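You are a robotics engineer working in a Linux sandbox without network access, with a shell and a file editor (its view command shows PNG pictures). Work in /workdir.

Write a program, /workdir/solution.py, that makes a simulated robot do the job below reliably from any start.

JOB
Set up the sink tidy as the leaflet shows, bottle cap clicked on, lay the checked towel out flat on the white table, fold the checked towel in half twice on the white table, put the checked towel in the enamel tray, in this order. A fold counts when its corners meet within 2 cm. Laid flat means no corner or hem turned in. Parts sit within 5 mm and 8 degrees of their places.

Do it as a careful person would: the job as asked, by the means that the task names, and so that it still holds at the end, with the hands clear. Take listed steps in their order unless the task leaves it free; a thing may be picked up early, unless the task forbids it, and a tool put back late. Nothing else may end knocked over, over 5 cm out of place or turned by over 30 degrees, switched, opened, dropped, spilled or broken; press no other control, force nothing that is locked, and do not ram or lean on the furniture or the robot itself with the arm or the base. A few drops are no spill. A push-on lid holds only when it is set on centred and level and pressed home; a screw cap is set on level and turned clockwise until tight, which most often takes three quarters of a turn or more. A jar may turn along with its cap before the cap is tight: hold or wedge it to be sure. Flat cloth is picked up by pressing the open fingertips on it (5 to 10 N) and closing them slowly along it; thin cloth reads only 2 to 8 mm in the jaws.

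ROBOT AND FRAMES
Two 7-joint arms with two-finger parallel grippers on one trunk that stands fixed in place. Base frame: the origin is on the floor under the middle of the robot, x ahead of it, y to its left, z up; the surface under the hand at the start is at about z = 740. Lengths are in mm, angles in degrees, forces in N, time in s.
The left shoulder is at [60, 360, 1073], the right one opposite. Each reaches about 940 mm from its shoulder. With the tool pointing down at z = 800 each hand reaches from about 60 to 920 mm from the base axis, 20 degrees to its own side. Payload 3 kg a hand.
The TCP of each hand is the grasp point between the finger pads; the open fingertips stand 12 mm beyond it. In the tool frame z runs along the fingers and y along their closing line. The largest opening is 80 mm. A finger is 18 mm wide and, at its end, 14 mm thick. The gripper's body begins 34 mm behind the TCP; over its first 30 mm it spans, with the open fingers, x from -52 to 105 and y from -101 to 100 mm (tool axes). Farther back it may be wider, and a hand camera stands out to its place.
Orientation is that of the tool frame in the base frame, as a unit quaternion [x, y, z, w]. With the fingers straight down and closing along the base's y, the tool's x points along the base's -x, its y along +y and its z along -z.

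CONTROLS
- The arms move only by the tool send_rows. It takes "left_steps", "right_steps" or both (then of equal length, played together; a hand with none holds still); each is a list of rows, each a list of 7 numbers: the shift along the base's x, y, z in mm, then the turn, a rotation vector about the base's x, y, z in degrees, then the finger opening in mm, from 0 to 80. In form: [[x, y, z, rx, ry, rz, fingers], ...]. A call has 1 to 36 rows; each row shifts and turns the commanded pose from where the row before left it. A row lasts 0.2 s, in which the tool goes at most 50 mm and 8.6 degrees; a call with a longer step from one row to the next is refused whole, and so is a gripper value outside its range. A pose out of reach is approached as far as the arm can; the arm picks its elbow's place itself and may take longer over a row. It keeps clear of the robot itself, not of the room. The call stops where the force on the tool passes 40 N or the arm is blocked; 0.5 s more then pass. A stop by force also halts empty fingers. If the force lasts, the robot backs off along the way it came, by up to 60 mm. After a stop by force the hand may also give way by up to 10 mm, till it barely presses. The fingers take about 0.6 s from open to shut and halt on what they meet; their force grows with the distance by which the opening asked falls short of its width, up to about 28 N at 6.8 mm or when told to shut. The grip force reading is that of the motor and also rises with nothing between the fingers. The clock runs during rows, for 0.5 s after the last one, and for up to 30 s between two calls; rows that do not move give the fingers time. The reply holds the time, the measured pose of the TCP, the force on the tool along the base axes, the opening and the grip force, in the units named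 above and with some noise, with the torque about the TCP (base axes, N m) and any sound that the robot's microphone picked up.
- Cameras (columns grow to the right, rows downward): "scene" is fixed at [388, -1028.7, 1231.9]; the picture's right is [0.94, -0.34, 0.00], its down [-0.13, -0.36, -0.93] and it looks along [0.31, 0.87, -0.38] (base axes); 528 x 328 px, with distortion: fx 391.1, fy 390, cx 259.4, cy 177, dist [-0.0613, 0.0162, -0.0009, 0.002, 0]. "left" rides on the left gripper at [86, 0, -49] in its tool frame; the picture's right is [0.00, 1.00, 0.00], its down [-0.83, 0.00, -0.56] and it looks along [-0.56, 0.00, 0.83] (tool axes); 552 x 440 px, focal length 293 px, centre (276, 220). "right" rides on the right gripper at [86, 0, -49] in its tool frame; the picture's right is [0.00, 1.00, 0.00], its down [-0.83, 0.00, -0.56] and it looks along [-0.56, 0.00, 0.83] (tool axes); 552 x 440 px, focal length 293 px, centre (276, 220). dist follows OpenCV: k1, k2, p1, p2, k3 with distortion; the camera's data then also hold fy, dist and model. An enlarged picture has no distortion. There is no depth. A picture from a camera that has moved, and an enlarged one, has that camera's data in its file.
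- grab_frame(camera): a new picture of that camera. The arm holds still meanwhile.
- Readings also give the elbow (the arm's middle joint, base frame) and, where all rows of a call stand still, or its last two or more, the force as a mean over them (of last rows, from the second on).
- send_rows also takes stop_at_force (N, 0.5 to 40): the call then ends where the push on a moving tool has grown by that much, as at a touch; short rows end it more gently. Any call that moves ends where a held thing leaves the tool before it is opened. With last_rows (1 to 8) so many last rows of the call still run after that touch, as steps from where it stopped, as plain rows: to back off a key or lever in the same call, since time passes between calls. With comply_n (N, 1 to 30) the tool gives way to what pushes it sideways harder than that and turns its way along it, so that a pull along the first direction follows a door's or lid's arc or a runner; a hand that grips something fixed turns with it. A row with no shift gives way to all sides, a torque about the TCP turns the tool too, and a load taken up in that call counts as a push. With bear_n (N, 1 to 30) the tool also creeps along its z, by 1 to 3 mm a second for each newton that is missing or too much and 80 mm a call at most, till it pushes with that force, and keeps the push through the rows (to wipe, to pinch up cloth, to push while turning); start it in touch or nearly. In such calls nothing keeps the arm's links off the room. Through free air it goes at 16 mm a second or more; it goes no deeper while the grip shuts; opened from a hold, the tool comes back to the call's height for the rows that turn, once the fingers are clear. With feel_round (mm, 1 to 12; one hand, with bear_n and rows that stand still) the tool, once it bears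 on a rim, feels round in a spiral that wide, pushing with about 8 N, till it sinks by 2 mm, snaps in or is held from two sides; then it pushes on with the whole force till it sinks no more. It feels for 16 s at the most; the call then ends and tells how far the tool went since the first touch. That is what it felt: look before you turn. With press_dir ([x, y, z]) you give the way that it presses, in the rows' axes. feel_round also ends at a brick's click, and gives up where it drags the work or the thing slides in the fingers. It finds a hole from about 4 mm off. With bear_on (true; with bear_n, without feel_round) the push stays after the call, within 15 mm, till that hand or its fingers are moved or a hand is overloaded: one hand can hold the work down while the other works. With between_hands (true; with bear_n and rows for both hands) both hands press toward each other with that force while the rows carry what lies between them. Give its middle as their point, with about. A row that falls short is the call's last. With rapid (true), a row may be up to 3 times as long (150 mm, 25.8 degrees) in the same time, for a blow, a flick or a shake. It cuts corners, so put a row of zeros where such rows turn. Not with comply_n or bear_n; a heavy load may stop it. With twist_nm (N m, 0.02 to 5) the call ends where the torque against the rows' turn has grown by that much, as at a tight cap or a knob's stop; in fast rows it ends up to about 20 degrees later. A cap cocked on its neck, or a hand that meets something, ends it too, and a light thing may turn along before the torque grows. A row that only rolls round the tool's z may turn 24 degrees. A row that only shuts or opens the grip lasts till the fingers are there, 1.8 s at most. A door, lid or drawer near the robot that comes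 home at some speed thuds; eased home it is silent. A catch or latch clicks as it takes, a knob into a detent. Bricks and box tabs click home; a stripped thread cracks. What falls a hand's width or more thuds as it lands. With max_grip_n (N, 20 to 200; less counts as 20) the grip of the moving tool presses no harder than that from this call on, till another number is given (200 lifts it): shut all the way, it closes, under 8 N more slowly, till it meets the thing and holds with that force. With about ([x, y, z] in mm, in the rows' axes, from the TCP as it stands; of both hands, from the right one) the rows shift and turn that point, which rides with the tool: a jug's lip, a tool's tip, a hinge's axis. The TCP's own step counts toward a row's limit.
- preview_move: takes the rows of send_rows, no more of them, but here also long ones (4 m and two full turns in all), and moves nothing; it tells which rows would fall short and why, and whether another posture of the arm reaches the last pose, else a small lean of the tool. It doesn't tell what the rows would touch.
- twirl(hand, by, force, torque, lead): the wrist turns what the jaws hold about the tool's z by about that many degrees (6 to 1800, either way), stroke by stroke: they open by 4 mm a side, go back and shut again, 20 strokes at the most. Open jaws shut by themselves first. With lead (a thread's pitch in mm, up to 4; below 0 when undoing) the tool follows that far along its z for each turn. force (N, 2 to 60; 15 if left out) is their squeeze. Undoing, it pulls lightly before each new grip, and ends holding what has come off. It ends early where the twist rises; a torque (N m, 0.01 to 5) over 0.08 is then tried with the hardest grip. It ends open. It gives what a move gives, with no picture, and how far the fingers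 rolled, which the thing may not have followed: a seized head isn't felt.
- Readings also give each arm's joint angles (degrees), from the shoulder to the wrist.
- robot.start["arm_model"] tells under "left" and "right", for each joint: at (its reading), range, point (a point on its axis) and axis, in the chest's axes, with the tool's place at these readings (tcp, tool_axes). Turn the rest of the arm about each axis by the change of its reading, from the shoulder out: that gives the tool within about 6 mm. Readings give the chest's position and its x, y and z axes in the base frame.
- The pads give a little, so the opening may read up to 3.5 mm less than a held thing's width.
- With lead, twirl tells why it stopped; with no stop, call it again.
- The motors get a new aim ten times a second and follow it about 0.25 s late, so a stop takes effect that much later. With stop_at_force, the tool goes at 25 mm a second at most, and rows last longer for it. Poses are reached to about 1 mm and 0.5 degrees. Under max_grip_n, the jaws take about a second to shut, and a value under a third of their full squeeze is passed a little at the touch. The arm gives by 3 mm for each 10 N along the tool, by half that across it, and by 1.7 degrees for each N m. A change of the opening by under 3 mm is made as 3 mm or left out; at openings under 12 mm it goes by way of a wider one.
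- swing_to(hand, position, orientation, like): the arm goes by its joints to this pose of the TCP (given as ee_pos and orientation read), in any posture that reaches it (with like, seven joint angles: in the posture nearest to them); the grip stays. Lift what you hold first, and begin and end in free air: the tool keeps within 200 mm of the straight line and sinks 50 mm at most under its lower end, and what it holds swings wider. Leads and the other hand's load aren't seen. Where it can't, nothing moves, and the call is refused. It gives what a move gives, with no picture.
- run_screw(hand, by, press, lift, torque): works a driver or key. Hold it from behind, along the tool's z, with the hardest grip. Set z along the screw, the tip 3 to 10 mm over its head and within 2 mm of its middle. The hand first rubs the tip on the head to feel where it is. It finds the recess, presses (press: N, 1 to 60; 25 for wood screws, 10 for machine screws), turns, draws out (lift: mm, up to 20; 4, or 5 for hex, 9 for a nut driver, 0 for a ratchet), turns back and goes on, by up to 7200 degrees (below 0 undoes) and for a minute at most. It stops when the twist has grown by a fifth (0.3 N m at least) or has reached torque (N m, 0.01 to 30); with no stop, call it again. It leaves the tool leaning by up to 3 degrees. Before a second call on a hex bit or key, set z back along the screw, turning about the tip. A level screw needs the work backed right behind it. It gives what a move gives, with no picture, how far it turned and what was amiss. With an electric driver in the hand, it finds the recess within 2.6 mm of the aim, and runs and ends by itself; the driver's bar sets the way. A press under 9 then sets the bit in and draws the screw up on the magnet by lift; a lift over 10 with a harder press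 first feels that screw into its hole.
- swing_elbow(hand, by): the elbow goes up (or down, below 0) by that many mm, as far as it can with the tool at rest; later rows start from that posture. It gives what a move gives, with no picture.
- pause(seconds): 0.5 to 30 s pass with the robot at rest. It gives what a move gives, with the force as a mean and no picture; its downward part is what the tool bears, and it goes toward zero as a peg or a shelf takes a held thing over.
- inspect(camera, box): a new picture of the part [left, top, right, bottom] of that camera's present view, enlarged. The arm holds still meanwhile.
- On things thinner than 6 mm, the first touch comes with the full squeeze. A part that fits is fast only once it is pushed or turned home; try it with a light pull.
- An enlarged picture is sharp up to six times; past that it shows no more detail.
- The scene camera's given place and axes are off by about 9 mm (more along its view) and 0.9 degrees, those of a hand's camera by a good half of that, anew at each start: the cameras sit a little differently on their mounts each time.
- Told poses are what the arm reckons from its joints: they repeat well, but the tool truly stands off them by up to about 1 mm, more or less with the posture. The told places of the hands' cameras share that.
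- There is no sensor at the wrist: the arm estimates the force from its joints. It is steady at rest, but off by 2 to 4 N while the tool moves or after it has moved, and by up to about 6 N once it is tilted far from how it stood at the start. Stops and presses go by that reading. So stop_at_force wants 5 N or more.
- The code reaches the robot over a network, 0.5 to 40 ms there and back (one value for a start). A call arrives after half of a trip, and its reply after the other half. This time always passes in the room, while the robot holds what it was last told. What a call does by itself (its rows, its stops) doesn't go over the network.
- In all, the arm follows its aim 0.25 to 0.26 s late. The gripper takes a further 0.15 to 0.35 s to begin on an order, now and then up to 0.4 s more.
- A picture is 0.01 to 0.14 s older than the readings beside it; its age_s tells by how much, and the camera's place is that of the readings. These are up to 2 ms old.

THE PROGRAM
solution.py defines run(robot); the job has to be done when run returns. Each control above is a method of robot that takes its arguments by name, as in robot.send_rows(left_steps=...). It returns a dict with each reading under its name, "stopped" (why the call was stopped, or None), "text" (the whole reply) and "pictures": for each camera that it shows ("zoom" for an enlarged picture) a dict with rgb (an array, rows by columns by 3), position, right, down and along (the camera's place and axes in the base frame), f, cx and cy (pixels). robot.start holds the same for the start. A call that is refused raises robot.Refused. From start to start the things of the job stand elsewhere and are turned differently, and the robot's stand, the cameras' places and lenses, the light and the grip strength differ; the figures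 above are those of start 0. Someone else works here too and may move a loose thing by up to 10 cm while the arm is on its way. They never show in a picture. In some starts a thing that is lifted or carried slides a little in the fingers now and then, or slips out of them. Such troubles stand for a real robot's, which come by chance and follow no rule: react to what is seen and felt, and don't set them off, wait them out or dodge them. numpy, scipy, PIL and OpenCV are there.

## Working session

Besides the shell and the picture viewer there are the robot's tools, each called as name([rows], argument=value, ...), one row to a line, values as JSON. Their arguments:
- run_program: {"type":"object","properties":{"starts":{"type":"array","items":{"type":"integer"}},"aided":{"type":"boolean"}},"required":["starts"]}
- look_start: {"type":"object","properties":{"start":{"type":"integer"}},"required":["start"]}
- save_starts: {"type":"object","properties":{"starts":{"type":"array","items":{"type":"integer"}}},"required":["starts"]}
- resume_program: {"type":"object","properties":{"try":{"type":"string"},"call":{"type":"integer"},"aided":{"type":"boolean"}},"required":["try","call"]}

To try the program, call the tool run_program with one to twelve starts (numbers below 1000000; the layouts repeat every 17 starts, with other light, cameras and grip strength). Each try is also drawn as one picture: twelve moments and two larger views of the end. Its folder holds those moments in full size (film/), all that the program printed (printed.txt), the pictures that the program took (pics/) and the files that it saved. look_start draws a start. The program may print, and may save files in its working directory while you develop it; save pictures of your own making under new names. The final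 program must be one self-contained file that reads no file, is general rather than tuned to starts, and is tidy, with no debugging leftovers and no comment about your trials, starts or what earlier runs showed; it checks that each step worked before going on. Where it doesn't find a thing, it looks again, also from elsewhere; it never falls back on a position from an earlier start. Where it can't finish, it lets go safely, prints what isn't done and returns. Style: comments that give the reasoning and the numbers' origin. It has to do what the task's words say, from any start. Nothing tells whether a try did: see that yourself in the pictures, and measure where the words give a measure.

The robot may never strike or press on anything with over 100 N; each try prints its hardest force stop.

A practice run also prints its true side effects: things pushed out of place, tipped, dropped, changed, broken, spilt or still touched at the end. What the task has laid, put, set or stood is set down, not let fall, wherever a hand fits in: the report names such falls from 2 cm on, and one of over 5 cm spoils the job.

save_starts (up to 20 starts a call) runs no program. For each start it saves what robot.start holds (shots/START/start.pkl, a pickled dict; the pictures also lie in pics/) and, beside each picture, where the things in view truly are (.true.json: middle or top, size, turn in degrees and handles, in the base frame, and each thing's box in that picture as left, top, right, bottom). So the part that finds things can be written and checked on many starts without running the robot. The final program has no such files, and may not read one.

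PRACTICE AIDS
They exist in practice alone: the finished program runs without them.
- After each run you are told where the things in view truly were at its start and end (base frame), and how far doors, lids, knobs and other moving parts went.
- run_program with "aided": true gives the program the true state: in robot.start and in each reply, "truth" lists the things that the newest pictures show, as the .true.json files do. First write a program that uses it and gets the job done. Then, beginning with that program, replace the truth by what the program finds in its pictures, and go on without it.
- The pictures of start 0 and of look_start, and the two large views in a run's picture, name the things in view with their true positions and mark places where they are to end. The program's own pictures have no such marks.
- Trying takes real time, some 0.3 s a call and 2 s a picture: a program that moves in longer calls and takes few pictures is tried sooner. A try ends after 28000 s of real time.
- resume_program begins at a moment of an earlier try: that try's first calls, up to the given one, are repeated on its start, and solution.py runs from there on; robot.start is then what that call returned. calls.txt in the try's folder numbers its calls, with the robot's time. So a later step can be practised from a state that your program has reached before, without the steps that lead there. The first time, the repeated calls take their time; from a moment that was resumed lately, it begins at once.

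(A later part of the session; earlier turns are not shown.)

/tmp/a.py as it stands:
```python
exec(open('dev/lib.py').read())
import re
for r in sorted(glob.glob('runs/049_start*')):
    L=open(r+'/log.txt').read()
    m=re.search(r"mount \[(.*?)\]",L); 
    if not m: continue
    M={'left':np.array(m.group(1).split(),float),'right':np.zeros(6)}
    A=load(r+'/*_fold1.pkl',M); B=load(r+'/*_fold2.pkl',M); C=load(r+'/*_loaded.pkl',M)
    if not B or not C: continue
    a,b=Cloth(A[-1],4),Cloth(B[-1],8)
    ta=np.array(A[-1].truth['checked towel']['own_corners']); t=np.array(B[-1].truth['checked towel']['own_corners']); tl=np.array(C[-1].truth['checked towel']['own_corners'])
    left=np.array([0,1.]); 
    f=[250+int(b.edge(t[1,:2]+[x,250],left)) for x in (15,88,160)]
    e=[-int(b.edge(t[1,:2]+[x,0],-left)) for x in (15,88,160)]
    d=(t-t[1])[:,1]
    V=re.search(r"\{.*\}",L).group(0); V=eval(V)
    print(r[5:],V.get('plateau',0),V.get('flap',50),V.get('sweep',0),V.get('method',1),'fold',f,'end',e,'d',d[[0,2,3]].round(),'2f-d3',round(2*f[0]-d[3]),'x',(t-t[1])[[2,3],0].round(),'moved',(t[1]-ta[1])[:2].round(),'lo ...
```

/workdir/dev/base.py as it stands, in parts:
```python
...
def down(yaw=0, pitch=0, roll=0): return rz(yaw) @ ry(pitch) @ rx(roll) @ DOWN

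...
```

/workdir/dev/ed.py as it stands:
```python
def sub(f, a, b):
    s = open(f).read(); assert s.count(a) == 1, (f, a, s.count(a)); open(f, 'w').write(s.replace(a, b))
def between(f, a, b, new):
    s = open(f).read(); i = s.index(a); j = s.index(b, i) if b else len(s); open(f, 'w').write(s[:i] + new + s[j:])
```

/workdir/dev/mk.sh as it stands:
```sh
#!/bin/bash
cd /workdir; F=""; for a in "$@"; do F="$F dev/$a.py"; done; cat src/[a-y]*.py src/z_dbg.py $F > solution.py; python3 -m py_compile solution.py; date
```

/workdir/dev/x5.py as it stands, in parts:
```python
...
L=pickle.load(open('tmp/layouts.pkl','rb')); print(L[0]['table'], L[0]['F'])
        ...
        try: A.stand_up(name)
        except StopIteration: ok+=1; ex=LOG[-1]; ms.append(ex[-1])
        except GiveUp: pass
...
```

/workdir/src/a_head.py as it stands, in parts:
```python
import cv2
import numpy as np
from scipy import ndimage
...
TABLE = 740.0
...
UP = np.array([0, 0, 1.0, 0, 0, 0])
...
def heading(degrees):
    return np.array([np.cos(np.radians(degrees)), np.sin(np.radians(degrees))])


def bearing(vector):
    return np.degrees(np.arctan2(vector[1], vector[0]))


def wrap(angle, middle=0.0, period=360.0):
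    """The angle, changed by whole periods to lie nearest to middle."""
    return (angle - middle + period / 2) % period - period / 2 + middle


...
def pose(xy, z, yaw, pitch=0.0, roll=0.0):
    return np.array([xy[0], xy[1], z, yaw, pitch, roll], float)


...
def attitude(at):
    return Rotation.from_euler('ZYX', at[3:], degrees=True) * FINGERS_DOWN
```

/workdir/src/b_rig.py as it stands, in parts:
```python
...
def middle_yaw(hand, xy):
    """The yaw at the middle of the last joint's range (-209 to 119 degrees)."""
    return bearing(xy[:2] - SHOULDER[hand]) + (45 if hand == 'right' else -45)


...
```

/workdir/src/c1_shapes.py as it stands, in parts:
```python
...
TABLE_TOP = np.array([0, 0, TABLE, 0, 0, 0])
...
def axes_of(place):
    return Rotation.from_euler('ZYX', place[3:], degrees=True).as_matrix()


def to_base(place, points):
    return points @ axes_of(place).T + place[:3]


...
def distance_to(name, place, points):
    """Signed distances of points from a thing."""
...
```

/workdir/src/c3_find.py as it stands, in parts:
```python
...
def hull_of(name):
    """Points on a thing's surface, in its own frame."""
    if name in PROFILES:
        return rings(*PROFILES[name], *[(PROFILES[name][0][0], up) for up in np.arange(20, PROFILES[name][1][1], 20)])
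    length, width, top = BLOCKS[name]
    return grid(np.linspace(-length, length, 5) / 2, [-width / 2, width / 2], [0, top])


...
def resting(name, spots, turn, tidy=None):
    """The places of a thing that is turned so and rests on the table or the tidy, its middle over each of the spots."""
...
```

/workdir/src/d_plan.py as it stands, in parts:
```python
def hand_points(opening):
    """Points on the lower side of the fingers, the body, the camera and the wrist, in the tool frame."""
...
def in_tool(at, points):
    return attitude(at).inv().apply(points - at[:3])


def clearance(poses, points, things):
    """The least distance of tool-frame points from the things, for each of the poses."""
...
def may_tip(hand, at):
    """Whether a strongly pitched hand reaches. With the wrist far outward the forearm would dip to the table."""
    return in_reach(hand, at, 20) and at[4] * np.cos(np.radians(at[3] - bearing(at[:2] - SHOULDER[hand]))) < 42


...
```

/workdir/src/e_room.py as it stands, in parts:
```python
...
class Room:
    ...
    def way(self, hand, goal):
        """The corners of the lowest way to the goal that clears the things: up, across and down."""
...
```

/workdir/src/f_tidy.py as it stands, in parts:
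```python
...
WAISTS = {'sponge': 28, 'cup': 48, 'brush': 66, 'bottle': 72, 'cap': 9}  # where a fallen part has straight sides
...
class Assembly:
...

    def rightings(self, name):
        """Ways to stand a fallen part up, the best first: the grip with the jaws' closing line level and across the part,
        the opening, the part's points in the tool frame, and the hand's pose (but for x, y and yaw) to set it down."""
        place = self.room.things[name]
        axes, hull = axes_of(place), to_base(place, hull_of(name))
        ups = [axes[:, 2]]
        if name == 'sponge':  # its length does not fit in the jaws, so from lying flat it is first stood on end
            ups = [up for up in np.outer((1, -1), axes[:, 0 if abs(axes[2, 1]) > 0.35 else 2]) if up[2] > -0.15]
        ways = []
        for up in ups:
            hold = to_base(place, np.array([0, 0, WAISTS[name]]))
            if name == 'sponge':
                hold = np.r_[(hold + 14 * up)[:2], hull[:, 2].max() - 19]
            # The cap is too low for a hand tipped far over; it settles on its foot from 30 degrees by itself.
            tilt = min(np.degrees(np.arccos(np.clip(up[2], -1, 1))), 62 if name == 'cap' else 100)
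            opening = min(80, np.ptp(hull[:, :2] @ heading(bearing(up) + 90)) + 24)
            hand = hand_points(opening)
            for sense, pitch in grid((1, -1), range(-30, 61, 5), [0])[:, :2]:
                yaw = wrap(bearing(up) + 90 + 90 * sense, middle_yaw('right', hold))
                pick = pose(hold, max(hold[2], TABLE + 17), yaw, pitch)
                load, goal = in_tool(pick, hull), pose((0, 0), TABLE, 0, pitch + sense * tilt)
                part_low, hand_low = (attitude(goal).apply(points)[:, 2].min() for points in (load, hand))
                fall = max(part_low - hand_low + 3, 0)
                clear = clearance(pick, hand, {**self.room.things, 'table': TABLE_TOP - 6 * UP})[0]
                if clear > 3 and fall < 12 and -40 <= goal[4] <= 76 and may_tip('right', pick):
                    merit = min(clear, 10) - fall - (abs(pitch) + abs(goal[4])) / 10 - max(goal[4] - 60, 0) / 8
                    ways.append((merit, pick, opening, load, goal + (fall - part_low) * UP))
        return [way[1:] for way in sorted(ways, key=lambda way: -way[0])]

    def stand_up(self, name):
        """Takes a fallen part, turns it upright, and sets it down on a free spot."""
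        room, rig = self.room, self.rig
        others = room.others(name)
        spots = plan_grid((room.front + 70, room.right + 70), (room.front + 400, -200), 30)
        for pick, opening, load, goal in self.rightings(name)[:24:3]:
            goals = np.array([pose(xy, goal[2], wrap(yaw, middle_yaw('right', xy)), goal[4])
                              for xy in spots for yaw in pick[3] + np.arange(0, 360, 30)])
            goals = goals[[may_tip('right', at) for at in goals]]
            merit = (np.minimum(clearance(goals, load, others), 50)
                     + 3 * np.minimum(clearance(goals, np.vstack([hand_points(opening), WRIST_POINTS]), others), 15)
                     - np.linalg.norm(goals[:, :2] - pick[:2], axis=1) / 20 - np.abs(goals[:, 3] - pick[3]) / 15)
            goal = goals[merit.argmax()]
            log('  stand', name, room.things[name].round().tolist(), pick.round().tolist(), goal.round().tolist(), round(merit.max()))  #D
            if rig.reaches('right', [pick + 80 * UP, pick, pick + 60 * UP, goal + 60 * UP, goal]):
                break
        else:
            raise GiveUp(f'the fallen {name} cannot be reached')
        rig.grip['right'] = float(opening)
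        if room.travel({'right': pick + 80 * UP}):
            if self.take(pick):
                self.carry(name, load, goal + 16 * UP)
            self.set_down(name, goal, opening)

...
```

```bash
cd /workdir; cat > dev/x6.py <<'E'
exec(open('dev/x5.py').read().split('rng=')[0])
rng=np.random.default_rng(1)
for name,rest in (('sponge',(0,90)),('brush',(0,94)),('cap',(0,90)),('cup',(0,90))):
    for s in range(0,17,3):
        things={k:v.copy() for k,v in L[s]['T'].items()}
        a,b=things[name][:2],things['tidy'][:2]
        for k in range(30):
            xy=a+(b-a)*rng.uniform(0,0.7)+rng.normal(0,25,2)
            p=resting(name,xy[None],np.array([rng.uniform(0,360),*rest]),things['tidy'])[0]
            if min(distance_to(o,q,to_base(p,hull_of(name))).min() for o,q in things.items() if o!=name)>-0.5: break
        things[name]=p; up=axes_of(p)[:,0 if name=='sponge' else 2]; hold=to_base(p,np.array([0,0,WAISTS[name]])); out=[]
        for pitch in (-25,0):
            yaw=wrap(bearing(up)+180,middle_yaw('right',hold)); pick=pose(hold,max(hold[2],757),yaw,pitch)
            c={k:clearance(pick,hand_points(66),{k:v})[0] for k,v in things.items()}
            out.append((pitch,bool(may_tip('right',pick)),{k:round(v) for k,v in c.items() if v<4}))
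        print(name,s,p[:3],out)
E
python3 dev/x6.py
```

```text
[675.0, 70.0, 740.0] 310.0
sponge 0 [ 658. -273.  751.] [(-25, True, {'sponge': 4}), (0, True, {'sponge': 4})]
sponge 3 [ 716. -256.  751.] [(-25, True, {'tidy': -1, 'sponge': 4}), (0, True, {'sponge': 4})]
sponge 6 [ 568. -256.  751.] [(-25, True, {'tidy': 0, 'sponge': 4, 'cup': -2}), (0, True, {'sponge': 4})]
sponge 9 [ 675. -363.  751.] [(-25, True, {'tidy': 1, 'brush': -6}), (0, True, {'sponge': 4})]
sponge 12 [ 538. -242.  751.] [(-25, True, {}), (0, True, {'bottle': -12})]
sponge 15 [ 546. -378.  783.] [(-25, True, {'tidy': -3, 'sponge': 4}), (0, True, {'tidy': -1})]
brush 0 [ 383. -347.  792.] [(-25, True, {'tidy': 1, 'bottle': -13}), (0, True, {'tidy': 4, 'bottle': -2})]
brush 3 [ 820. -405.  762.] [(-25, True, {'sponge': 3}), (0, True, {})]
brush 6 [ 457. -253.  792.] [(-25, True, {'tidy': 1}), (0, True, {'tidy': 4})]
brush 9 [ 609. -326.  786.] [(-25, True, {'tidy': -5, 'cup': -10}), (0, True, {'tidy': -2})]
brush 12 [ 456. -413.  779.] [(-25, True, {'tidy': -13, 'cup': -15}), (0, True, {'tidy': -10, 'cup': -18})]
brush 15 [ 729. -266.  762.] [(-25, True, {}), (0, True, {})]
cap 0 [ 488. -167.  754.] [(-25, True, {'tidy': -7, 'cup': -13}), (0, True, {'tidy': -2, 'cup': -2})]
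cap 3 [ 538. -262.  754.] [(-25, True, {'tidy': -10, 'bottle': -19}), (0, True, {'tidy': -5, 'bottle': -20})]
cap 6 [ 441. -237.  754.] [(-25, True, {'cup': -15}), (0, True, {'cup': -18})]
cap 9 [ 486. -301.  754.] [(-25, True, {'cup': -6}), (0, True, {})]
cap 12 [ 453. -418.  754.] [(-25, True, {}), (0, True, {})]
cap 15 [ 617. -242.  754.] [(-25, False, {'brush': -16}), (0, False, {'brush': -10})]
cup 0 [ 418. -177.  765.] [(-25, True, {'cap': -4}), (0, True, {'cap': -5})]
cup 3 [ 436. -374.  765.] [(-25, True, {}), (0, True, {})]
cup 6 [ 515. -319.  797.] [(-25, True, {}), (0, True, {})]
cup 9 [ 552. -193.  797.] [(-25, True, {}), (0, True, {})]
cup 12 [ 528. -364.  797.] [(-25, True, {}), (0, True, {})]
cup 15 [ 424. -254.  765.] [(-25, True, {}), (0, True, {})]
```

```bash
cd /workdir; cat > /tmp/e.py <<'E'
exec(open('dev/ed.py').read())
f='src/f_tidy.py'
between(f,"    def rightings","    def stand_up",'''    def rightings(self, name):
        """Ways to take a fallen part, the best first: the grip, the opening, the part's points in the tool frame, and
        the height and pitch at which to set it down. With the jaws' closing line level and across the part, a change of
        pitch stands it up. Where other things leave no room for that, it is only moved, to lie free."""
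        things = self.room.things
        axes, hull = axes_of(things[name]), to_base(things[name], hull_of(name))
        obstacles = {**things, 'table': TABLE_TOP - 3 * UP, 'tidy': things['tidy'] - 3 * UP}  # fingertips may come near
        ups = [axes[:, 2]]
        if name == 'sponge':  # its length does not fit in the jaws, so from lying flat it is first stood on end
            ups = [up for up in np.outer((1, -1), axes[:, 0 if abs(axes[2, 1]) > 0.35 else 2]) if up[2] > -0.15]
        ways = []
        for up, turn, pitch in itertools.product(ups, range(0, 360, 15), range(-30, 61, 5)):
            hold = to_base(things[name], np.array([0, 0, WAISTS[name]]))
            if name == 'sponge':
                hold = np.r_[(hold + 14 * up)[:2], hull[:, 2].max() - 19]
            yaw = wrap(bearing(up) + turn, middle_yaw('right', hold))
            pick = pose(hold, max(hold[2], hull[:, 2].min() + 17), yaw, pitch)
            width = np.ptp(hull[:, :2] @ heading(yaw + 90))
            hand, load = hand_points(min(width + 24, 80)), in_tool(pick, hull)
            clear = clearance(pick, hand, obstacles)[0] if width < 68 and may_tip('right', pick) else 0
            # The cap is too low for a hand tipped far over; it settles on its foot from 30 degrees by itself.
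            tilt = min(np.degrees(np.arccos(np.clip(up[2], -1, 1))), 62 if name == 'cap' else 100)
            for tip in {0, {0: -tilt, 180: tilt}.get(turn, 0)} if clear > 3 else ():
                goal = pose((0, 0), TABLE, 0, pitch + tip)
                part_low, hand_low = (attitude(goal).apply(points)[:, 2].min() for points in (load, hand))
                fall = max(part_low - hand_low + 3, 0)
                merit = min(clear, 10) - fall - (abs(pitch) + abs(goal[4])) / 10 + 40 * bool(tip) - abs(wrap(turn, 0, 180)) / 30
                if fall < 12 and -40 <= goal[4] <= 76:
                    ways.append((merit, pick, min(width + 24, 80), load, goal + (fall - part_low) * UP))
        return [way[1:] for way in sorted(ways, key=lambda way: -way[0])]

''')
sub(f,"self.rightings(name)[:24:3]","self.rightings(name)[:36:3]")
sub(f,"np.minimum(clearance(goals, load, others), 50)\n","np.minimum(clearance(goals, load, others), 100) / 2\n")
sub('src/a_head.py',"import cv2\n","import itertools\n\nimport cv2\n")
E
python3 /tmp/e.py; sed -i "s/ms.append(ex\[-1\])/ms.append('M' if ex[3][4]==ex[4][4] else 'R')/" dev/x5.py; python3 dev/x5.py | cut -c1-90
```

```text
[675.0, 70.0, 740.0] 310.0
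sponge (0, -90) 8 9 ['R', 'R', 'R', 'R', 'R', 'R', 'R', 'R'] 0.4 ([619.0, -263.0, 789.0, 1
sponge (0, -45) 5 9 ['R', 'R', 'R', 'R', 'R'] 0.4 ([667.0, -310.0, 777.0, 62.0, -15.0, 0.0
sponge (0, 45) 7 9 ['R', 'R', 'R', 'R', 'R', 'R', 'R'] 0.4 ([604.0, -314.0, 809.0, 161.0, 
sponge (0, 90) 8 9 ['M', 'R', 'R', 'R', 'R', 'R', 'R', 'R'] 0.5 ([643.0, -292.0, 789.0, 45
sponge (30, 0) 9 9 ['R', 'R', 'R', 'R', 'R', 'R', 'R', 'R', 'R'] 0.4 ([603.0, -237.0, 812.
sponge (90, 0) 9 9 ['R', 'R', 'R', 'R', 'R', 'R', 'M', 'R', 'M'] 1.1 ([569.0, -118.0, 804.
cup (0, 30) 9 9 ['R', 'R', 'R', 'R', 'R', 'R', 'R', 'R', 'R'] 0.5 ([347.0, -228.0, 794.0, 
cup (0, 60) 8 9 ['R', 'R', 'R', 'R', 'R', 'R', 'R', 'R'] 0.4 ([369.0, -247.0, 786.0, 20.0,
cup (0, 90) 8 9 ['R', 'M', 'R', 'R', 'R', 'M', 'R', 'R'] 0.4 ([596.0, -267.0, 797.0, 161.0
brush (0, 30) 9 9 ['R', 'M', 'R', 'R', 'R', 'M', 'R', 'M', 'R'] 0.5 ([544.0, -356.0, 806.0
brush (0, 60) 7 9 ['R', 'R', 'R', 'R', 'R', 'R', 'R'] 0.3 ([611.0, -346.0, 821.0, -15.0, 1
brush (0, 94) 6 9 ['M', 'R', 'M', 'R', 'M', 'M'] 0.3 ([456.0, -314.0, 758.0, -59.0, 0.0, 0
bottle (0, 30) 8 9 ['R', 'R', 'R', 'M', 'R', 'R', 'R', 'R'] 0.4 ([608.0, -268.0, 815.0, 12
bottle (0, 60) 9 9 ['R', 'R', 'R', 'R', 'R', 'R', 'R', 'R', 'R'] 0.3 ([605.0, -342.0, 830.
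bottle (0, 90) 7 9 ['R', 'M', 'R', 'M', 'R', 'R', 'R'] 0.3 ([631.0, -319.0, 797.0, 91.0, -
cap (0, 90) 8 9 ['R', 'M', 'R', 'M', 'M', 'M', 'M', 'M'] 0.7 ([491.0, -456.0, 757.0, -47.0
cap (0, 132) 8 9 ['R', 'M', 'R', 'M', 'M', 'M', 'M', 'R'] 0.7 ([588.0, -372.0, 788.0, 34.0
```

```bash
cd /workdir; dev/mk.sh; python3 - <<'E'
import ast,builtins
src=open('solution.py').read(); t=ast.parse(src)
names=set(dir(builtins))
for n in ast.walk(t):
    if isinstance(n,(ast.FunctionDef,ast.ClassDef)): names.add(n.name)
    if isinstance(n,ast.Name) and isinstance(n.ctx,ast.Store): names.add(n.id)
    if isinstance(n,ast.arg): names.add(n.arg)
    if isinstance(n,ast.alias): names.add((n.asname or n.name).split('.')[0])
    if isinstance(n,ast.ExceptHandler) and n.name: names.add(n.name)
print({n.id for n in ast.walk(t) if isinstance(n,ast.Name) and n.id not in names})
attrs={n.name for n in ast.walk(t) if isinstance(n,ast.FunctionDef)}|{n.attr for n in ast.walk(t) if isinstance(n,ast.Attribute) and isinstance(n.ctx,ast.Store)}
print({n.attr for n in ast.walk(t) if isinstance(n,ast.Attribute) and isinstance(n.value,ast.Name) and n.value.id in('self','rig','room','towel','cloth') and n.attr not in attrs})
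E
```

```text
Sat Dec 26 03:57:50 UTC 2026
set()
{'ORIGIN', 'SHAPE'}
```

run_program(starts=[41,42,43,44,45,46,47,48,49,50,51,52], aided=true)

```text
start 41: the program ran to its end; ended at 519 s after 252 calls; force stops 0; side effects: none; picture: runs/053_start41/film.png
truly, at the start (base frame, mm): sink tidy middle [502.0, -379.0, 756.0], turned -31.0 degrees; dish sponge middle [674.0, -426.0, 769.0], turned 11.0 degrees; brush cup middle [532.0, -203.0, 773.0], turned -119.0 degrees; pot brush middle [433.0, -514.0, 790.0], turned 130.0 degrees; soap bottle middle [699.0, -209.0, 797.0], turned -104.0 degrees; bottle cap middle [743.0, -335.0, 753.0], turned -171.0 degrees; checked towel middle [579.0, 33.0, 753.0], its own corners [[400.0, -35.0, 741.0], [715.0, -116.0, 741.0], [758.0, 95.0, 746.0], [443.0, 183.0, 741.0]], 39% lying open; white table top [725.0, 20.0, 740.0], turned 90.0 degrees; towel tray top [568.0, 336.0, 744.0], turned -77.0 degrees; enamel tray middle [568.0, 336.0, 754.0], turned -77.0 degrees; sink tidy leaflet middle [948.0, -327.0, 873.0], turned -97.0 degrees
truly, at the end (base frame, mm): sink tidy middle [502.0, -379.0, 756.0], turned -31.0 degrees; dish sponge middle [521.0, -348.0, 775.0], turned -31.0 degrees; brush cup middle [462.0, -373.0, 779.0], turned -130.0 degrees; pot brush middle [461.0, -372.0, 800.0], turned 149.0 degrees; soap bottle middle [527.0, -412.0, 803.0], turned -33.0 degrees; bottle cap middle [527.0, -412.0, 860.0], turned 177.0 degrees; checked towel middle [576.0, 362.0, 748.0], its own corners [[442.0, 422.0, 747.0], [446.0, 423.0, 745.0], [508.0, 428.0, 753.0], [476.0, 425.0, 769.0]], 25% lying open; white table top [725.0, 20.0, 740.0], turned 90.0 degrees; towel tray top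 [574.0, 338.0, 744.0], turned -76.0 degrees; enamel tray middle [574.0, 338.0, 754.0], turned -76.0 degrees
[([0.3, 0.4, -0.0], 0, 0), ([1.6, 0.5, -0.0], -99, 0), ([0.3, 0.9, -0.0], -180, 0), ([-0.6, 0.6, -0.0], -2, 0), ([-0.6, 0.6, 1.0], -152, 0)]
F1 [-3  3] [2 6]; w 7.3 cond 34 [[4, -5], [4, -12], [7, -33]]; load 34 [[4, -5], [4, -12], [7, -33]]; load 66 [[4, -5], [11, 60], [9, 28]]; tray 67 [[-4, -1], [62, 5], [30, 2]];

start 42: the program ran to its end; ended at 496 s after 242 calls; force stops 0; side effects: none; picture: runs/053_start42/film.png
truly, at the start (base frame, mm): sink tidy middle [617.0, -421.0, 756.0], turned -65.0 degrees; dish sponge middle [449.0, -502.0, 769.0], turned -77.0 degrees; brush cup middle [755.0, -194.0, 773.0], turned 9.0 degrees; pot brush middle [554.0, -262.0, 790.0], turned 135.0 degrees; soap bottle middle [860.0, -477.0, 797.0], turned -78.0 degrees; bottle cap middle [667.0, -173.0, 753.0], turned -171.0 degrees; checked towel middle [640.0, 93.0, 753.0], its own corners [[465.0, 13.0, 741.0], [785.0, -46.0, 741.0], [815.0, 166.0, 743.0], [493.0, 235.0, 741.0]], 39% lying open; white table top [775.0, 20.0, 740.0], turned 90.0 degrees; towel tray top [657.0, 356.0, 744.0], turned -101.0 degrees; enamel tray middle [657.0, 356.0, 754.0], turned -101.0 degrees
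truly, at the end (base frame, mm): sink tidy middle [617.0, -421.0, 756.0], turned -65.0 degrees; dish sponge middle [650.0, -403.0, 775.0], turned -65.0 degrees; brush cup middle [586.0, -393.0, 779.0], turned -6.0 degrees; pot brush middle [586.0, -392.0, 800.0], turned 121.0 degrees; soap bottle middle [620.0, -463.0, 803.0], turned -67.0 degrees; bottle cap middle [620.0, -463.0, 860.0], turned 166.0 degrees; checked towel middle [652.0, 361.0, 748.0], its own corners [[771.0, 268.0, 747.0], [766.0, 266.0, 745.0], [763.0, 270.0, 750.0], [775.0, 269.0, 748.0]], 27% lying open; white table top [775.0, 20.0, 740.0], turned 90.0 degrees; towel tray top [653.0, 357.0, 744.0], turned -101.0 degrees; enamel tray middle [653.0, 357.0, 754.0], turned -101.0 degrees
[([-2.4, 1.5, 0.0], 0, 0), ([0.5, -0.3, 0.0], 59, 0), ([-0.4, 0.2, 0.0], -174, 0), ([0.3, 1.0, 0.0], -2, 0), ([0.3, 1.0, 1.0], -129, 0)]
F1 [-1  5] [3 6]; w 3.2 cond 10 [[1, -5], [-1, -6], [0, -10]]; load 12 [[3, -4], [3, 4], [4, -8]]; tray 12 [[5, 2], [-3, 4], [9, 3]];

start 43: the program ran to its end; ended at 833 s after 374 calls; force stops 1, the hardest at 40 N; side effects: none; picture: runs/053_start43/film.png
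truly, at the start (base frame, mm): sink tidy middle [607.0, -199.0, 756.0], turned 22.0 degrees; dish sponge middle [711.0, -361.0, 769.0], turned 92.0 degrees; brush cup middle [454.0, -204.0, 773.0], turned 21.0 degrees; pot brush middle [613.0, -357.0, 790.0], turned 174.0 degrees; soap bottle middle [570.0, -459.0, 797.0], turned 115.0 degrees; bottle cap middle [339.0, -458.0, 753.0], turned 97.0 degrees; checked towel middle [565.0, 65.0, 753.0], its own corners [[374.0, 39.0, 741.0], [664.0, -111.0, 741.0], [754.0, 87.0, 743.0], [465.0, 242.0, 741.0]], 39% lying open; white table top [675.0, 20.0, 740.0], turned 90.0 degrees; towel tray top [630.0, 354.0, 744.0], turned -98.0 degrees; sink tidy leaflet middle [891.0, -318.0, 873.0], turned -80.0 degrees; enamel tray middle [630.0, 354.0, 754.0], turned -98.0 degrees
truly, at the end (base frame, mm): sink tidy middle [606.0, -198.0, 756.0], turned 23.0 degrees; dish sponge middle [591.0, -165.0, 775.0], turned 22.0 degrees; brush cup middle [577.0, -227.0, 779.0], turned 44.0 degrees; pot brush middle [576.0, -228.0, 800.0], turned -173.0 degrees; soap bottle middle [649.0, -196.0, 803.0], turned 26.0 degrees; bottle cap middle [649.0, -196.0, 860.0], turned 149.0 degrees; checked towel middle [629.0, 352.0, 748.0], its own corners [[745.0, 259.0, 747.0], [739.0, 256.0, 745.0], [742.0, 266.0, 752.0], [757.0, 265.0, 750.0]], 27% lying open; white table top [675.0, 20.0, 740.0], turned 90.0 degrees; towel tray top [628.0, 353.0, 744.0], turned -98.0 degrees; enamel tray middle [628.0, 353.0, 754.0], turned -98.0 degrees
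[([-0.9, 0.2, 0.0], -1, 0), ([1.0, 0.6, 0.0], 21, 0), ([-0.3, 0.1, 0.0], 164, 0), ([1.4, 1.0, 0.0], 3, 0), ([1.4, 1.0, 1.0], 126, 0)]
F1 [-3  5] [2 7]; w 6.3 cond 19 [[3, -5], [2, -11], [3, -19]]; load 20 [[4, -5], [10, -1], [11, -16]]; tray 21 [[6, 3], [3, 10], [18, 9]];

start 44: the program ran to its end; ended at 536 s after 256 calls; force stops 0; side effects: none; picture: runs/053_start44/film.png
truly, at the start (base frame, mm): sink tidy middle [581.0, -275.0, 756.0], turned 75.0 degrees; dish sponge middle [733.0, -298.0, 769.0], turned -147.0 degrees; brush cup middle [833.0, -188.0, 773.0], turned 158.0 degrees; pot brush middle [667.0, -513.0, 790.0], turned 166.0 degrees; soap bottle middle [564.0, -446.0, 797.0], turned -83.0 degrees; bottle cap middle [598.0, -522.0, 753.0], turned 57.0 degrees; checked towel middle [678.0, 27.0, 753.0], its own corners [[527.0, -92.0, 741.0], [852.0, -75.0, 741.0], [831.0, 138.0, 742.0], [501.0, 128.0, 741.0]], 40% lying open; white table top [825.0, 20.0, 740.0], turned 90.0 degrees; towel tray top [690.0, 390.0, 744.0], turned -78.0 degrees; enamel tray middle [690.0, 390.0, 754.0], turned -78.0 degrees
truly, at the end (base frame, mm): sink tidy middle [582.0, -276.0, 756.0], turned 74.0 degrees; dish sponge middle [547.0, -264.0, 775.0], turned 75.0 degrees; brush cup middle [586.0, -318.0, 779.0], turned 113.0 degrees; pot brush middle [587.0, -318.0, 800.0], turned -179.0 degrees; soap bottle middle [609.0, -243.0, 803.0], turned 76.0 degrees; bottle cap middle [609.0, -243.0, 860.0], turned 82.0 degrees; checked towel middle [706.0, 392.0, 748.0], its own corners [[557.0, 424.0, 747.0], [560.0, 429.0, 745.0], [565.0, 427.0, 754.0], [561.0, 429.0, 749.0]], 26% lying open; white table top [825.0, 20.0,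 740.0], turned 90.0 degrees; towel tray top [691.0, 391.0, 744.0], turned -77.0 degrees; enamel tray middle [691.0, 391.0, 754.0], turned -77.0 degrees
[([1.9, 1.0, 0.0], 1, 0), ([-0.3, 0.6, 0.0], 39, 0), ([0.0, -0.4, 0.0], 107, 0), ([0.2, -0.9, 0.0], 2, 0), ([0.2, -0.9, 1.0], 8, 0)]
F1 [-2  4] [4 7]; w 5.2 cond 8 [[3, -5], [1, 1], [0, -4]]; load 11 [[5, -4], [4, 4], [1, 0]]; tray 11 [[-3, -5], [5, -2], [1, 0]];

start 45: the program ran to its end; ended at 508 s after 251 calls; force stops 0; side effects: none; picture: runs/053_start45/film.png
truly, at the start (base frame, mm): sink tidy middle [556.0, -380.0, 756.0], turned -90.0 degrees; dish sponge middle [619.0, -236.0, 769.0], turned 80.0 degrees; brush cup middle [526.0, -233.0, 773.0], turned -110.0 degrees; pot brush middle [516.0, -545.0, 790.0], turned 99.0 degrees; soap bottle middle [441.0, -412.0, 797.0], turned 74.0 degrees; bottle cap middle [587.0, -508.0, 753.0], turned -112.0 degrees; checked towel middle [628.0, 12.0, 753.0], its own corners [[480.0, -111.0, 741.0], [805.0, -85.0, 741.0], [780.0, 127.0, 742.0], [449.0, 109.0, 741.0]], 40% lying open; white table top [725.0, 20.0, 740.0], turned 90.0 degrees; towel tray top [669.0, 431.0, 744.0], turned -73.0 degrees; enamel tray middle [669.0, 431.0, 754.0], turned -73.0 degrees
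truly, at the end (base frame, mm): sink tidy middle [556.0, -380.0, 756.0], turned -90.0 degrees; dish sponge middle [593.0, -379.0, 775.0], turned -90.0 degrees; brush cup middle [540.0, -340.0, 779.0], turned -130.0 degrees; pot brush middle [541.0, -341.0, 800.0], turned 129.0 degrees; soap bottle middle [539.0, -418.0, 803.0], turned -91.0 degrees; bottle cap middle [539.0, -418.0, 860.0], turned 157.0 degrees; checked towel middle [682.0, 432.0, 748.0], its own corners [[538.0, 457.0, 747.0], [539.0, 461.0, 745.0], [539.0, 460.0, 755.0], [532.0, 456.0, 754.0]], 27% lying open; white table top [725.0, 20.0, 740.0], turned 90.0 degrees; towel tray top [676.0, 433.0, 744.0], turned -73.0 degrees; enamel tray middle [676.0, 433.0, 754.0], turned -73.0 degrees
[([-1.0, 1.0, 0.0], 0, 0), ([-1.0, 0.0, 0.0], -40, 0), ([0.0, 1.0, 0.0], -141, 0), ([-1.0, -1.0, 0.0], -1, 0), ([-1.0, -1.0, 1.0], -113, 0)]
F1 [-2  4] [3 5]; w 15.4 cond 15 [[2, -4], [-8, -5], [-4, -13]]; load 13 [[3, -2], [1, -1], [2, -9]]; tray 12 [[-1, -4], [0, -1], [-7, -5]];

start 46: the program ran to its end; ended at 566 s after 267 calls; force stops 1, the hardest at 40 N; side effects: none; picture: runs/053_start46/film.png
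truly, at the start (base frame, mm): sink tidy middle [569.0, -488.0, 756.0], turned 111.0 degrees; dish sponge middle [574.0, -193.0, 769.0], turned 39.0 degrees; brush cup middle [502.0, -340.0, 773.0], turned 87.0 degrees; pot brush middle [410.0, -201.0, 790.0], turned -48.0 degrees; soap bottle middle [622.0, -300.0, 797.0], turned -16.0 degrees; bottle cap middle [409.0, -362.0, 753.0], turned 29.0 degrees; checked towel middle [635.0, 89.0, 753.0], its own corners [[447.0, 47.0, 741.0], [748.0, -78.0, 741.0], [820.0, 126.0, 743.0], [520.0, 257.0, 741.0]], 40% lying open; white table top [725.0, 20.0, 740.0], turned 90.0 degrees; towel tray top [602.0, 428.0, 744.0], turned -72.0 degrees
truly, at the end (base frame, mm): sink tidy middle [569.0, -488.0, 756.0], turned 111.0 degrees; dish sponge middle [537.0, -502.0, 775.0], turned 111.0 degrees; brush cup middle [598.0, -519.0, 779.0], turned 67.0 degrees; pot brush middle [597.0, -519.0, 800.0], turned -88.0 degrees; soap bottle middle [572.0, -446.0, 803.0], turned 109.0 degrees; bottle cap middle [572.0, -446.0, 860.0], turned 19.0 degrees; checked towel middle [613.0, 436.0, 747.0], its own corners [[470.0, 475.0, 747.0], [473.0, 479.0, 745.0], [475.0, 472.0, 752.0], [460.0, 466.0, 746.0]], 27% lying open; white table top [725.0, 20.0, 740.0], turned 90.0 degrees; towel tray top [605.0, 430.0, 744.0], turned -72.0 degrees; enamel tray middle [605.0, 430.0, 754.0], turned -72.0 degrees
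[([-1.6, -1.1, 0.0], 0, 0), ([-0.3, 0.0, 0.0], -44, 0), ([0.0, 1.0, 0.0], 161, 0), ([-0.9, -1.9, 0.0], -2, 0), ([-0.9, -1.9, 1.0], -92, 0)]
F1 [-3  4] [2 5]; w 3.8 cond 16 [[2, -4], [5, -2], [6, -15]]; load 18 [[3, -4], [7, 0], [9, -16]]; tray 18 [[-3, -4], [2, -7], [-13, -13]];

start 47: the program ran to its end; ended at 402 s after 201 calls; force stops 1, the hardest at 40 N; side effects: red towel on the floor; picture: runs/053_start47/film.png
truly, at the start (base frame, mm): sink tidy middle [422.0, -391.0, 756.0], turned -86.0 degrees; dish sponge middle [533.0, -274.0, 769.0], turned -12.0 degrees; brush cup middle [565.0, -406.0, 773.0], turned 86.0 degrees; pot brush middle [330.0, -244.0, 790.0], turned -163.0 degrees; soap bottle middle [418.0, -130.0, 797.0], turned 108.0 degrees; bottle cap middle [294.0, -412.0, 753.0], turned -125.0 degrees; checked towel middle [533.0, 78.0, 753.0], its own corners [[353.0, 10.0, 741.0], [668.0, -71.0, 741.0], [711.0, 141.0, 742.0], [395.0, 227.0, 741.0]], 39% lying open; white table top [625.0, 70.0, 740.0], turned 90.0 degrees; towel tray top [565.0, 404.0, 744.0], turned -69.0 degrees; sink tidy leaflet middle [820.0, -266.0, 873.0], turned -98.0 degrees; enamel tray middle [565.0, 404.0, 754.0], turned -69.0 degrees
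truly, at the end (base frame, mm): sink tidy middle [422.0, -392.0, 756.0], turned -86.0 degrees; dish sponge middle [457.0, -390.0, 775.0], turned -86.0 degrees; brush cup middle [403.0, -355.0, 779.0], turned 106.0 degrees; pot brush middle [403.0, -355.0, 800.0], turned -179.0 degrees; soap bottle middle [408.0, -432.0, 803.0], turned -87.0 degrees; bottle cap middle [408.0, -432.0, 860.0], turned -131.0 degrees; checked towel middle [231.0, -58.0, 29.0], its own corners [[274.0, -296.0, 1.0], [263.0, -313.0, 1.0], [230.0, 65.0, 1.0], [226.0, 69.0, 9.0]], 32% lying open; white table top [625.0, 70.0, 740.0], turned 90.0 degrees; towel tray top [563.0, 540.0, 744.0], turned -69.0 degrees; enamel tray middle [563.0, 540.0, 754.0], turned -69.0 degrees; sink tidy leaflet middle [820.0, -266.0, 873.0], turned -98.0 degrees
[([0.4, -0.9, -0.0], 0, 0), ([0.8, -0.4, -0.0], -168, 0), ([0.8, -0.4, -0.0], -93, 0), ([-0.1, -0.8, -0.0], -1, 0), ([-0.1, -0.8, 1.0], -45, 0)]
Not done: folding it twice, putting it in the tray; the towel left the fingers.

start 48: the program ran to its end; ended at 149 s after 71 calls; force stops 0; side effects: none; picture: runs/053_start48/film.png
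truly, at the start (base frame, mm): sink tidy middle [651.0, -427.0, 756.0], turned 88.0 degrees; dish sponge middle [656.0, -252.0, 769.0], turned -161.0 degrees; brush cup middle [525.0, -396.0, 773.0], turned -123.0 degrees; pot brush middle [445.0, -340.0, 790.0], turned 96.0 degrees; soap bottle middle [630.0, -565.0, 797.0], turned -135.0 degrees; bottle cap middle [550.0, -255.0, 753.0], turned -83.0 degrees; checked towel middle [630.0, 1.0, 753.0], its own corners [[511.0, -150.0, 741.0], [823.0, -58.0, 741.0], [753.0, 145.0, 742.0], [435.0, 59.0, 741.0]], 40% lying open; white table top [725.0, -30.0, 740.0], turned 90.0 degrees; towel tray top [629.0, 381.0, 744.0], turned -83.0 degrees; enamel tray middle [629.0, 381.0, 754.0], turned -83.0 degrees
truly, at the end (base frame, mm): sink tidy middle [651.0, -427.0, 756.0], turned 88.0 degrees; dish sponge middle [614.0, -426.0, 775.0], turned 88.0 degrees; brush cup middle [476.0, -386.0, 767.0], turned -86.0 degrees; pot brush middle [445.0, -340.0, 790.0], turned 96.0 degrees; soap bottle middle [630.0, -565.0, 797.0], turned -135.0 degrees; bottle cap middle [550.0, -255.0, 753.0], turned -83.0 degrees; checked towel middle [630.0, 1.0, 753.0], its own corners [[511.0, -150.0, 741.0], [823.0, -58.0, 741.0], [753.0, 145.0, 742.0], [435.0, 59.0, 741.0]], 40% lying open; white table top [725.0, -30.0, 740.0], turned 90.0 degrees; towel tray top [629.0, 381.0, 744.0], turned -83.0 degrees; enamel tray middle [629.0, 381.0, 754.0], turned -83.0 degrees
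Not done: setting up the sink tidy, laying the towel flat, folding it twice, putting it in the tray; the fallen cup cannot be reached.

start 49: the program ran to its end; ended at 468 s after 225 calls; force stops 0; side effects: none; picture: runs/053_start49/film.png
truly, at the start (base frame, mm): sink tidy middle [461.0, -420.0, 756.0], turned -55.0 degrees; dish sponge middle [648.0, -460.0, 769.0], turned 70.0 degrees; brush cup middle [460.0, -197.0, 773.0], turned -39.0 degrees; pot brush middle [680.0, -267.0, 790.0], turned 75.0 degrees; soap bottle middle [770.0, -428.0, 797.0], turned -33.0 degrees; bottle cap middle [616.0, -208.0, 753.0], turned 78.0 degrees; checked towel middle [589.0, 123.0, 753.0], its own corners [[475.0, -31.0, 741.0], [784.0, 72.0, 741.0], [708.0, 271.0, 743.0], [391.0, 177.0, 741.0]], 39% lying open; white table top [725.0, 70.0, 740.0], turned 90.0 degrees; towel tray top [685.0, 453.0, 744.0], turned -88.0 degrees; enamel tray middle [685.0, 453.0, 754.0], turned -88.0 degrees
truly, at the end (base frame, mm): sink tidy middle [383.0, -470.0, 756.0], turned -21.0 degrees; dish sponge middle [396.0, -435.0, 787.0], turned -21.0 degrees; brush cup middle [342.0, -471.0, 779.0], turned -40.0 degrees; pot brush middle [341.0, -474.0, 800.0], turned 45.0 degrees; soap bottle middle [414.0, -499.0, 803.0], turned -22.0 degrees; bottle cap middle [579.0, -265.0, 753.0], turned 68.0 degrees; checked towel middle [589.0, 123.0, 753.0], its own corners [[475.0, -31.0, 741.0], [784.0, 72.0, 741.0], [708.0, 271.0, 743.0], [391.0, 177.0, 741.0]], 39% lying open; white table top [725.0, 70.0, 740.0], turned 90.0 degrees; towel tray top [685.0, 453.0, 744.0], turned -88.0 degrees; enamel tray middle [685.0, 453.0, 754.0], turned -88.0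 degrees
Not done: setting up the sink tidy, laying the towel flat, folding it twice, putting it in the tray; the fallen cap cannot be reached.

start 50: the program ran to its end; ended at 509 s after 242 calls; force stops 0; side effects: none; picture: runs/053_start50/film.png
truly, at the start (base frame, mm): sink tidy middle [671.0, -328.0, 756.0], turned -47.0 degrees; dish sponge middle [568.0, -133.0, 769.0], turned 110.0 degrees; brush cup middle [370.0, -210.0, 773.0], turned -44.0 degrees; pot brush middle [488.0, -375.0, 790.0], turned 40.0 degrees; soap bottle middle [521.0, -234.0, 797.0], turned 51.0 degrees; bottle cap middle [484.0, -457.0, 753.0], turned 135.0 degrees; checked towel middle [516.0, 81.0, 750.0], its own corners [[394.0, -72.0, 741.0], [709.0, 12.0, 741.0], [646.0, 216.0, 741.0], [323.0, 137.0, 741.0]], 44% lying open; white table top [675.0, 70.0, 740.0], turned 90.0 degrees; towel tray top [510.0, 395.0, 744.0], turned -101.0 degrees; sink tidy leaflet middle [910.0, -220.0, 873.0], turned -90.0 degrees; enamel tray middle [510.0, 395.0, 754.0], turned -101.0 degrees
truly, at the end (base frame, mm): sink tidy middle [671.0, -329.0, 756.0], turned -46.0 degrees; dish sponge middle [698.0, -302.0, 775.0], turned -46.0 degrees; brush cup middle [633.0, -311.0, 779.0], turned -60.0 degrees; pot brush middle [633.0, -311.0, 800.0], turned 54.0 degrees; soap bottle middle [687.0, -368.0, 803.0], turned -46.0 degrees; bottle cap middle [687.0, -368.0, 860.0], turned 148.0 degrees; checked towel middle [488.0, 393.0, 748.0], its own corners [[603.0, 293.0, 747.0], [595.0, 290.0, 745.0], [594.0, 295.0, 756.0], [596.0, 294.0, 749.0]], 26% lying open; white table top [675.0, 70.0, 740.0], turned 90.0 degrees; towel tray top [501.0, 397.0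, 744.0], turned -101.0 degrees; enamel tray middle [501.0, 397.0, 754.0], turned -101.0 degrees
[([-0.7, 2.2, 0.0], 0, 0), ([-0.3, 1.2, 0.0], -14, 0), ([-0.3, 1.2, 0.0], 100, 0), ([0.2, 0.4, 0.0], 0, 0), ([0.2, 0.4, 1.0], -166, 0)]
F1 [-2  6] [4 8]; w 3.6 cond 11 [[2, -7], [-2, -5], [1, -8]]; load 13 [[5, -8], [4, 2], [4, -1]]; tray 13 [[8, 3], [-1, 5], [1, 4]];

start 51: the program ran to its end; ended at 544 s after 259 calls; force stops 0; side effects: none; picture: runs/053_start51/film.png
truly, at the start (base frame, mm): sink tidy middle [501.0, -283.0, 756.0], turned 154.0 degrees; dish sponge middle [700.0, -323.0, 769.0], turned -46.0 degrees; brush cup middle [405.0, -141.0, 773.0], turned -103.0 degrees; pot brush middle [437.0, -440.0, 790.0], turned 97.0 degrees; soap bottle middle [525.0, -425.0, 797.0], turned -146.0 degrees; bottle cap middle [484.0, -151.0, 753.0], turned 22.0 degrees; checked towel middle [543.0, 118.0, 753.0], its own corners [[408.0, -19.0, 741.0], [729.0, 38.0, 741.0], [683.0, 244.0, 741.0], [356.0, 197.0, 741.0]], 39% lying open; white table top [675.0, 70.0, 740.0], turned 90.0 degrees; towel tray top [580.0, 492.0, 744.0], turned -73.0 degrees; enamel tray middle [580.0, 492.0, 754.0], turned -73.0 degrees; sink tidy leaflet middle [865.0, -258.0, 873.0], turned -86.0 degrees
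truly, at the end (base frame, mm): sink tidy middle [501.0, -284.0, 756.0], turned 154.0 degrees; dish sponge middle [485.0, -316.0, 775.0], turned 155.0 degrees; brush cup middle [544.0, -287.0, 779.0], turned -123.0 degrees; pot brush middle [543.0, -287.0, 800.0], turned 122.0 degrees; soap bottle middle [472.0, -253.0, 803.0], turned 155.0 degrees; bottle cap middle [472.0, -253.0, 860.0], turned 127.0 degrees; checked towel middle [591.0, 504.0, 747.0], its own corners [[450.0, 538.0, 746.0], [454.0, 543.0, 745.0], [451.0, 542.0, 749.0], [438.0, 539.0, 747.0]], 28% lying open; white table top [675.0, 70.0, 740.0], turned 90.0 degrees; towel tray top [580.0, 490.0, 744.0], turned -73.0 degrees; enamel tray middle [580.0, 490.0, 754.0], turned -73.0 degrees
[([0.4, -0.2, 0.0], 1, 0), ([-1.0, -0.2, 0.0], 83, 0), ([-0.1, 0.3, 0.0], -32, 0), ([0.7, 0.9, 0.0], 1, 0), ([0.7, 0.9, 1.0], -27, 0)]
F1 [-3  6] [4 7]; w 14.0 cond 16 [[2, -5], [-1, -11], [-4, -15]]; load 16 [[4, -5], [0, -3], [-1, -16]]; tray 17 [[-4, -5], [-3, -1], [-16, -4]];

start 52: the program ran to its end; ended at 522 s after 254 calls; force stops 0; side effects: none; picture: runs/053_start52/film.png
truly, at the start (base frame, mm): sink tidy middle [646.0, -353.0, 756.0], turned 104.0 degrees; dish sponge middle [804.0, -208.0, 769.0], turned 76.0 degrees; brush cup middle [484.0, -126.0, 773.0], turned 142.0 degrees; pot brush middle [471.0, -431.0, 790.0], turned -110.0 degrees; soap bottle middle [797.0, -317.0, 797.0], turned 29.0 degrees; bottle cap middle [691.0, -201.0, 753.0], turned 121.0 degrees; checked towel middle [659.0, 128.0, 753.0], its own corners [[506.0, 11.0, 741.0], [832.0, 25.0, 741.0], [812.0, 240.0, 743.0], [484.0, 232.0, 741.0]], 39% lying open; white table top [775.0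, 70.0, 740.0], turned 90.0 degrees; towel tray top [650.0, 488.0, 744.0], turned -78.0 degrees; enamel tray middle [650.0, 488.0, 754.0], turned -78.0 degrees
truly, at the end (base frame, mm): sink tidy middle [646.0, -353.0, 756.0], turned 104.0 degrees; dish sponge middle [610.0, -362.0, 775.0], turned 104.0 degrees; brush cup middle [671.0, -387.0, 779.0], turned 116.0 degrees; pot brush middle [670.0, -387.0, 800.0], turned -107.0 degrees; soap bottle middle [653.0, -312.0, 803.0], turned 107.0 degrees; bottle cap middle [653.0, -312.0, 860.0], turned 115.0 degrees; checked towel middle [659.0, 493.0, 747.0], its own corners [[517.0, 538.0, 747.0], [521.0, 543.0, 745.0], [524.0, 539.0, 756.0], [506.0, 534.0, 748.0]], 27% lying open; white table top [775.0, 70.0, 740.0], turned 90.0 degrees; towel tray top [655.0, 488.0, 744.0], turned -78.0 degrees; enamel tray middle [655.0, 488.0, 754.0], turned -78.0 degrees
[([-0.0, 1.1, 0.0], 0, 0), ([-0.0, -0.0, 0.0], 12, 0), ([0.2, 0.9, 0.0], 149, 0), ([-0.9, -0.7, 0.0], 3, 0), ([-0.9, -0.7, 1.0], 11, 0)]
F1 [-2  4] [3 4]; w 3.2 cond 15 [[2, -4], [0, -3], [1, -15]]; load 20 [[3, -4], [4, 2], [6, -16]]; tray 20 [[-4, -5], [3, -4], [-15, -9]];
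```

```bash
cd /workdir; echo ---48; sed -n '/plan cup/,$p' runs/053_start48/log.txt | cut -c1-260 | head -40; echo ---47; tail -22 runs/053_start47/log.txt | cut -c1-250
```

```text
---48
  plan cup [ 0. 10.  0.  0.] [  0. 290.   0.   0.] 16.0 14.1
   confirm cup [1.0, 0.1, 0.0] 0.82 0.36
   err cup [0.0, -0.3, 0.0]
[75] gripped: r p=[524.6, -395.7, 802.0] F=[1.7, -0.4, 0.6] w=52.1
   STOP stopped in row 9 (right hand): the held thing left the tool; the commanded pose is now the [[627.0, -448.0, 877.0, 16.0, 0.0, 0.0]]
[79] carried: r p=[665.3, -467.3, 850.2] F=[1.8, -1.0, 0.6] w=0.0
   confirm tidy [0.2, -0.0, 0.1] 0.94 0.8
    cup 1.03 [446, -385, 755, 73, -1, 43] 0.93 [486, -380, 737, -3, -23, 9] 0.82 [479, -411, 741, 227, -15, 6]
    cup 1.09 [508, -383, 768, -85, -51, 90] 0.27 [482, -386, 728, 56, 0, 0] 0.23 [499, -385, 752, -60, -16, 30]
   err cup [-1.3, -0.1, 0.0] rest [-51.19058123  89.81578119] true 90
GAVE UP the fallen cup cannot be reached
---47
   bear 9 [[6.1], [7.8]] [750.5]
   held [2.3, 2.3]
   stretch 240 [-0.2, 0.0, -0.1, -0.2, 2.7]
  [307] towel spread [[334, -161, 741], [674, -139, 744], [641, 330, 741], [358, 348, 741]] 774.0 0.83 sides [341, 470, 284, 510] spread 581 w 80.0 80.0
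   cloth 146322 65 True [340. 516.] 0 [[336, -158], [671, -145], [630, 343], [362, 345]]
   bear 4.5 [[13.2, 3.7]] [752.9, 752.9]
  [328] towel smooth [[244, -161, 687], [545, -172, 741], [574, 334, 741], [233, 349, 719]] 749.0 0.92 sides [306, 507, 342, 511] spread 608 w 80.0 79.6
   cloth 157192 84 False [317. 526.] -1 [[264, -162], [544, -171], [571, 332], [259, 349]]
  [330] towel smooth [[244, -161, 687], [545, -172, 741], [574, 334, 741], [233, 349, 719]] 749.0 0.92 sides [306, 507, 342, 511] spread 608 w 80.0 79.6
   cloth 157859 84 True [320. 525.] -1 [[265, -163], [542, -172], [572, 332], [257, 350]]
   bear 4.5 [[1.6, 1.0], [4.4, 4.3]] [751.8, 751.8]
  [354] towel smooth [[288, -181, 741], [641, -176, 742], [639, 340, 741], [285, 331, 741]] 746.0 1.0 sides [353, 516, 354, 512] spread 628 w 79.6 80.0
   cloth 182032 96 True [361. 529.] -1 [[289, -179], [639, -177], [637, 337], [289, 329]]
   flat? [350.0, 514.0, 348.0, 508.0] 96 182032
   STOP stopped in row 2 (left hand): the force on the tool passed its limit at 40 N (the readings [[466.0, -158.0, 754.0, 90.0, 0.0, 0.0]]
   bear 9 [[5.6, 3.5], [5.6, 14.7], [15.7, 4.2], [12.8, 0.2]] [749.4, 754.5]
   held [2.3, 0.4]
   bear 11 [[5.9], [7.2], [33.0]] [748.8]
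   held [2.3, 2.3]
   SHORT [[535.0, 326.0, 763.0, -90.0, 0.0, 0.0], [535.0, -166.0, 763.0, 90.0, 0.0, 0.0]] ['left hand 4 (row 4: joint 4 at its end (1 is at the shoulder); short by 12.0 mm and 6.0 degrees)']
GAVE UP the towel left the fingers
   SHORT [[233.0, 324.0, 764.0, -90.0, 4.0, -19.0], [233.0, -166.0, 764.0, 90.0, 14.0, 12.0]] ["left hand 1 (row 1: the arm would meet the robot's body; short by 5.0 mm and 0.0 degrees)"]
```

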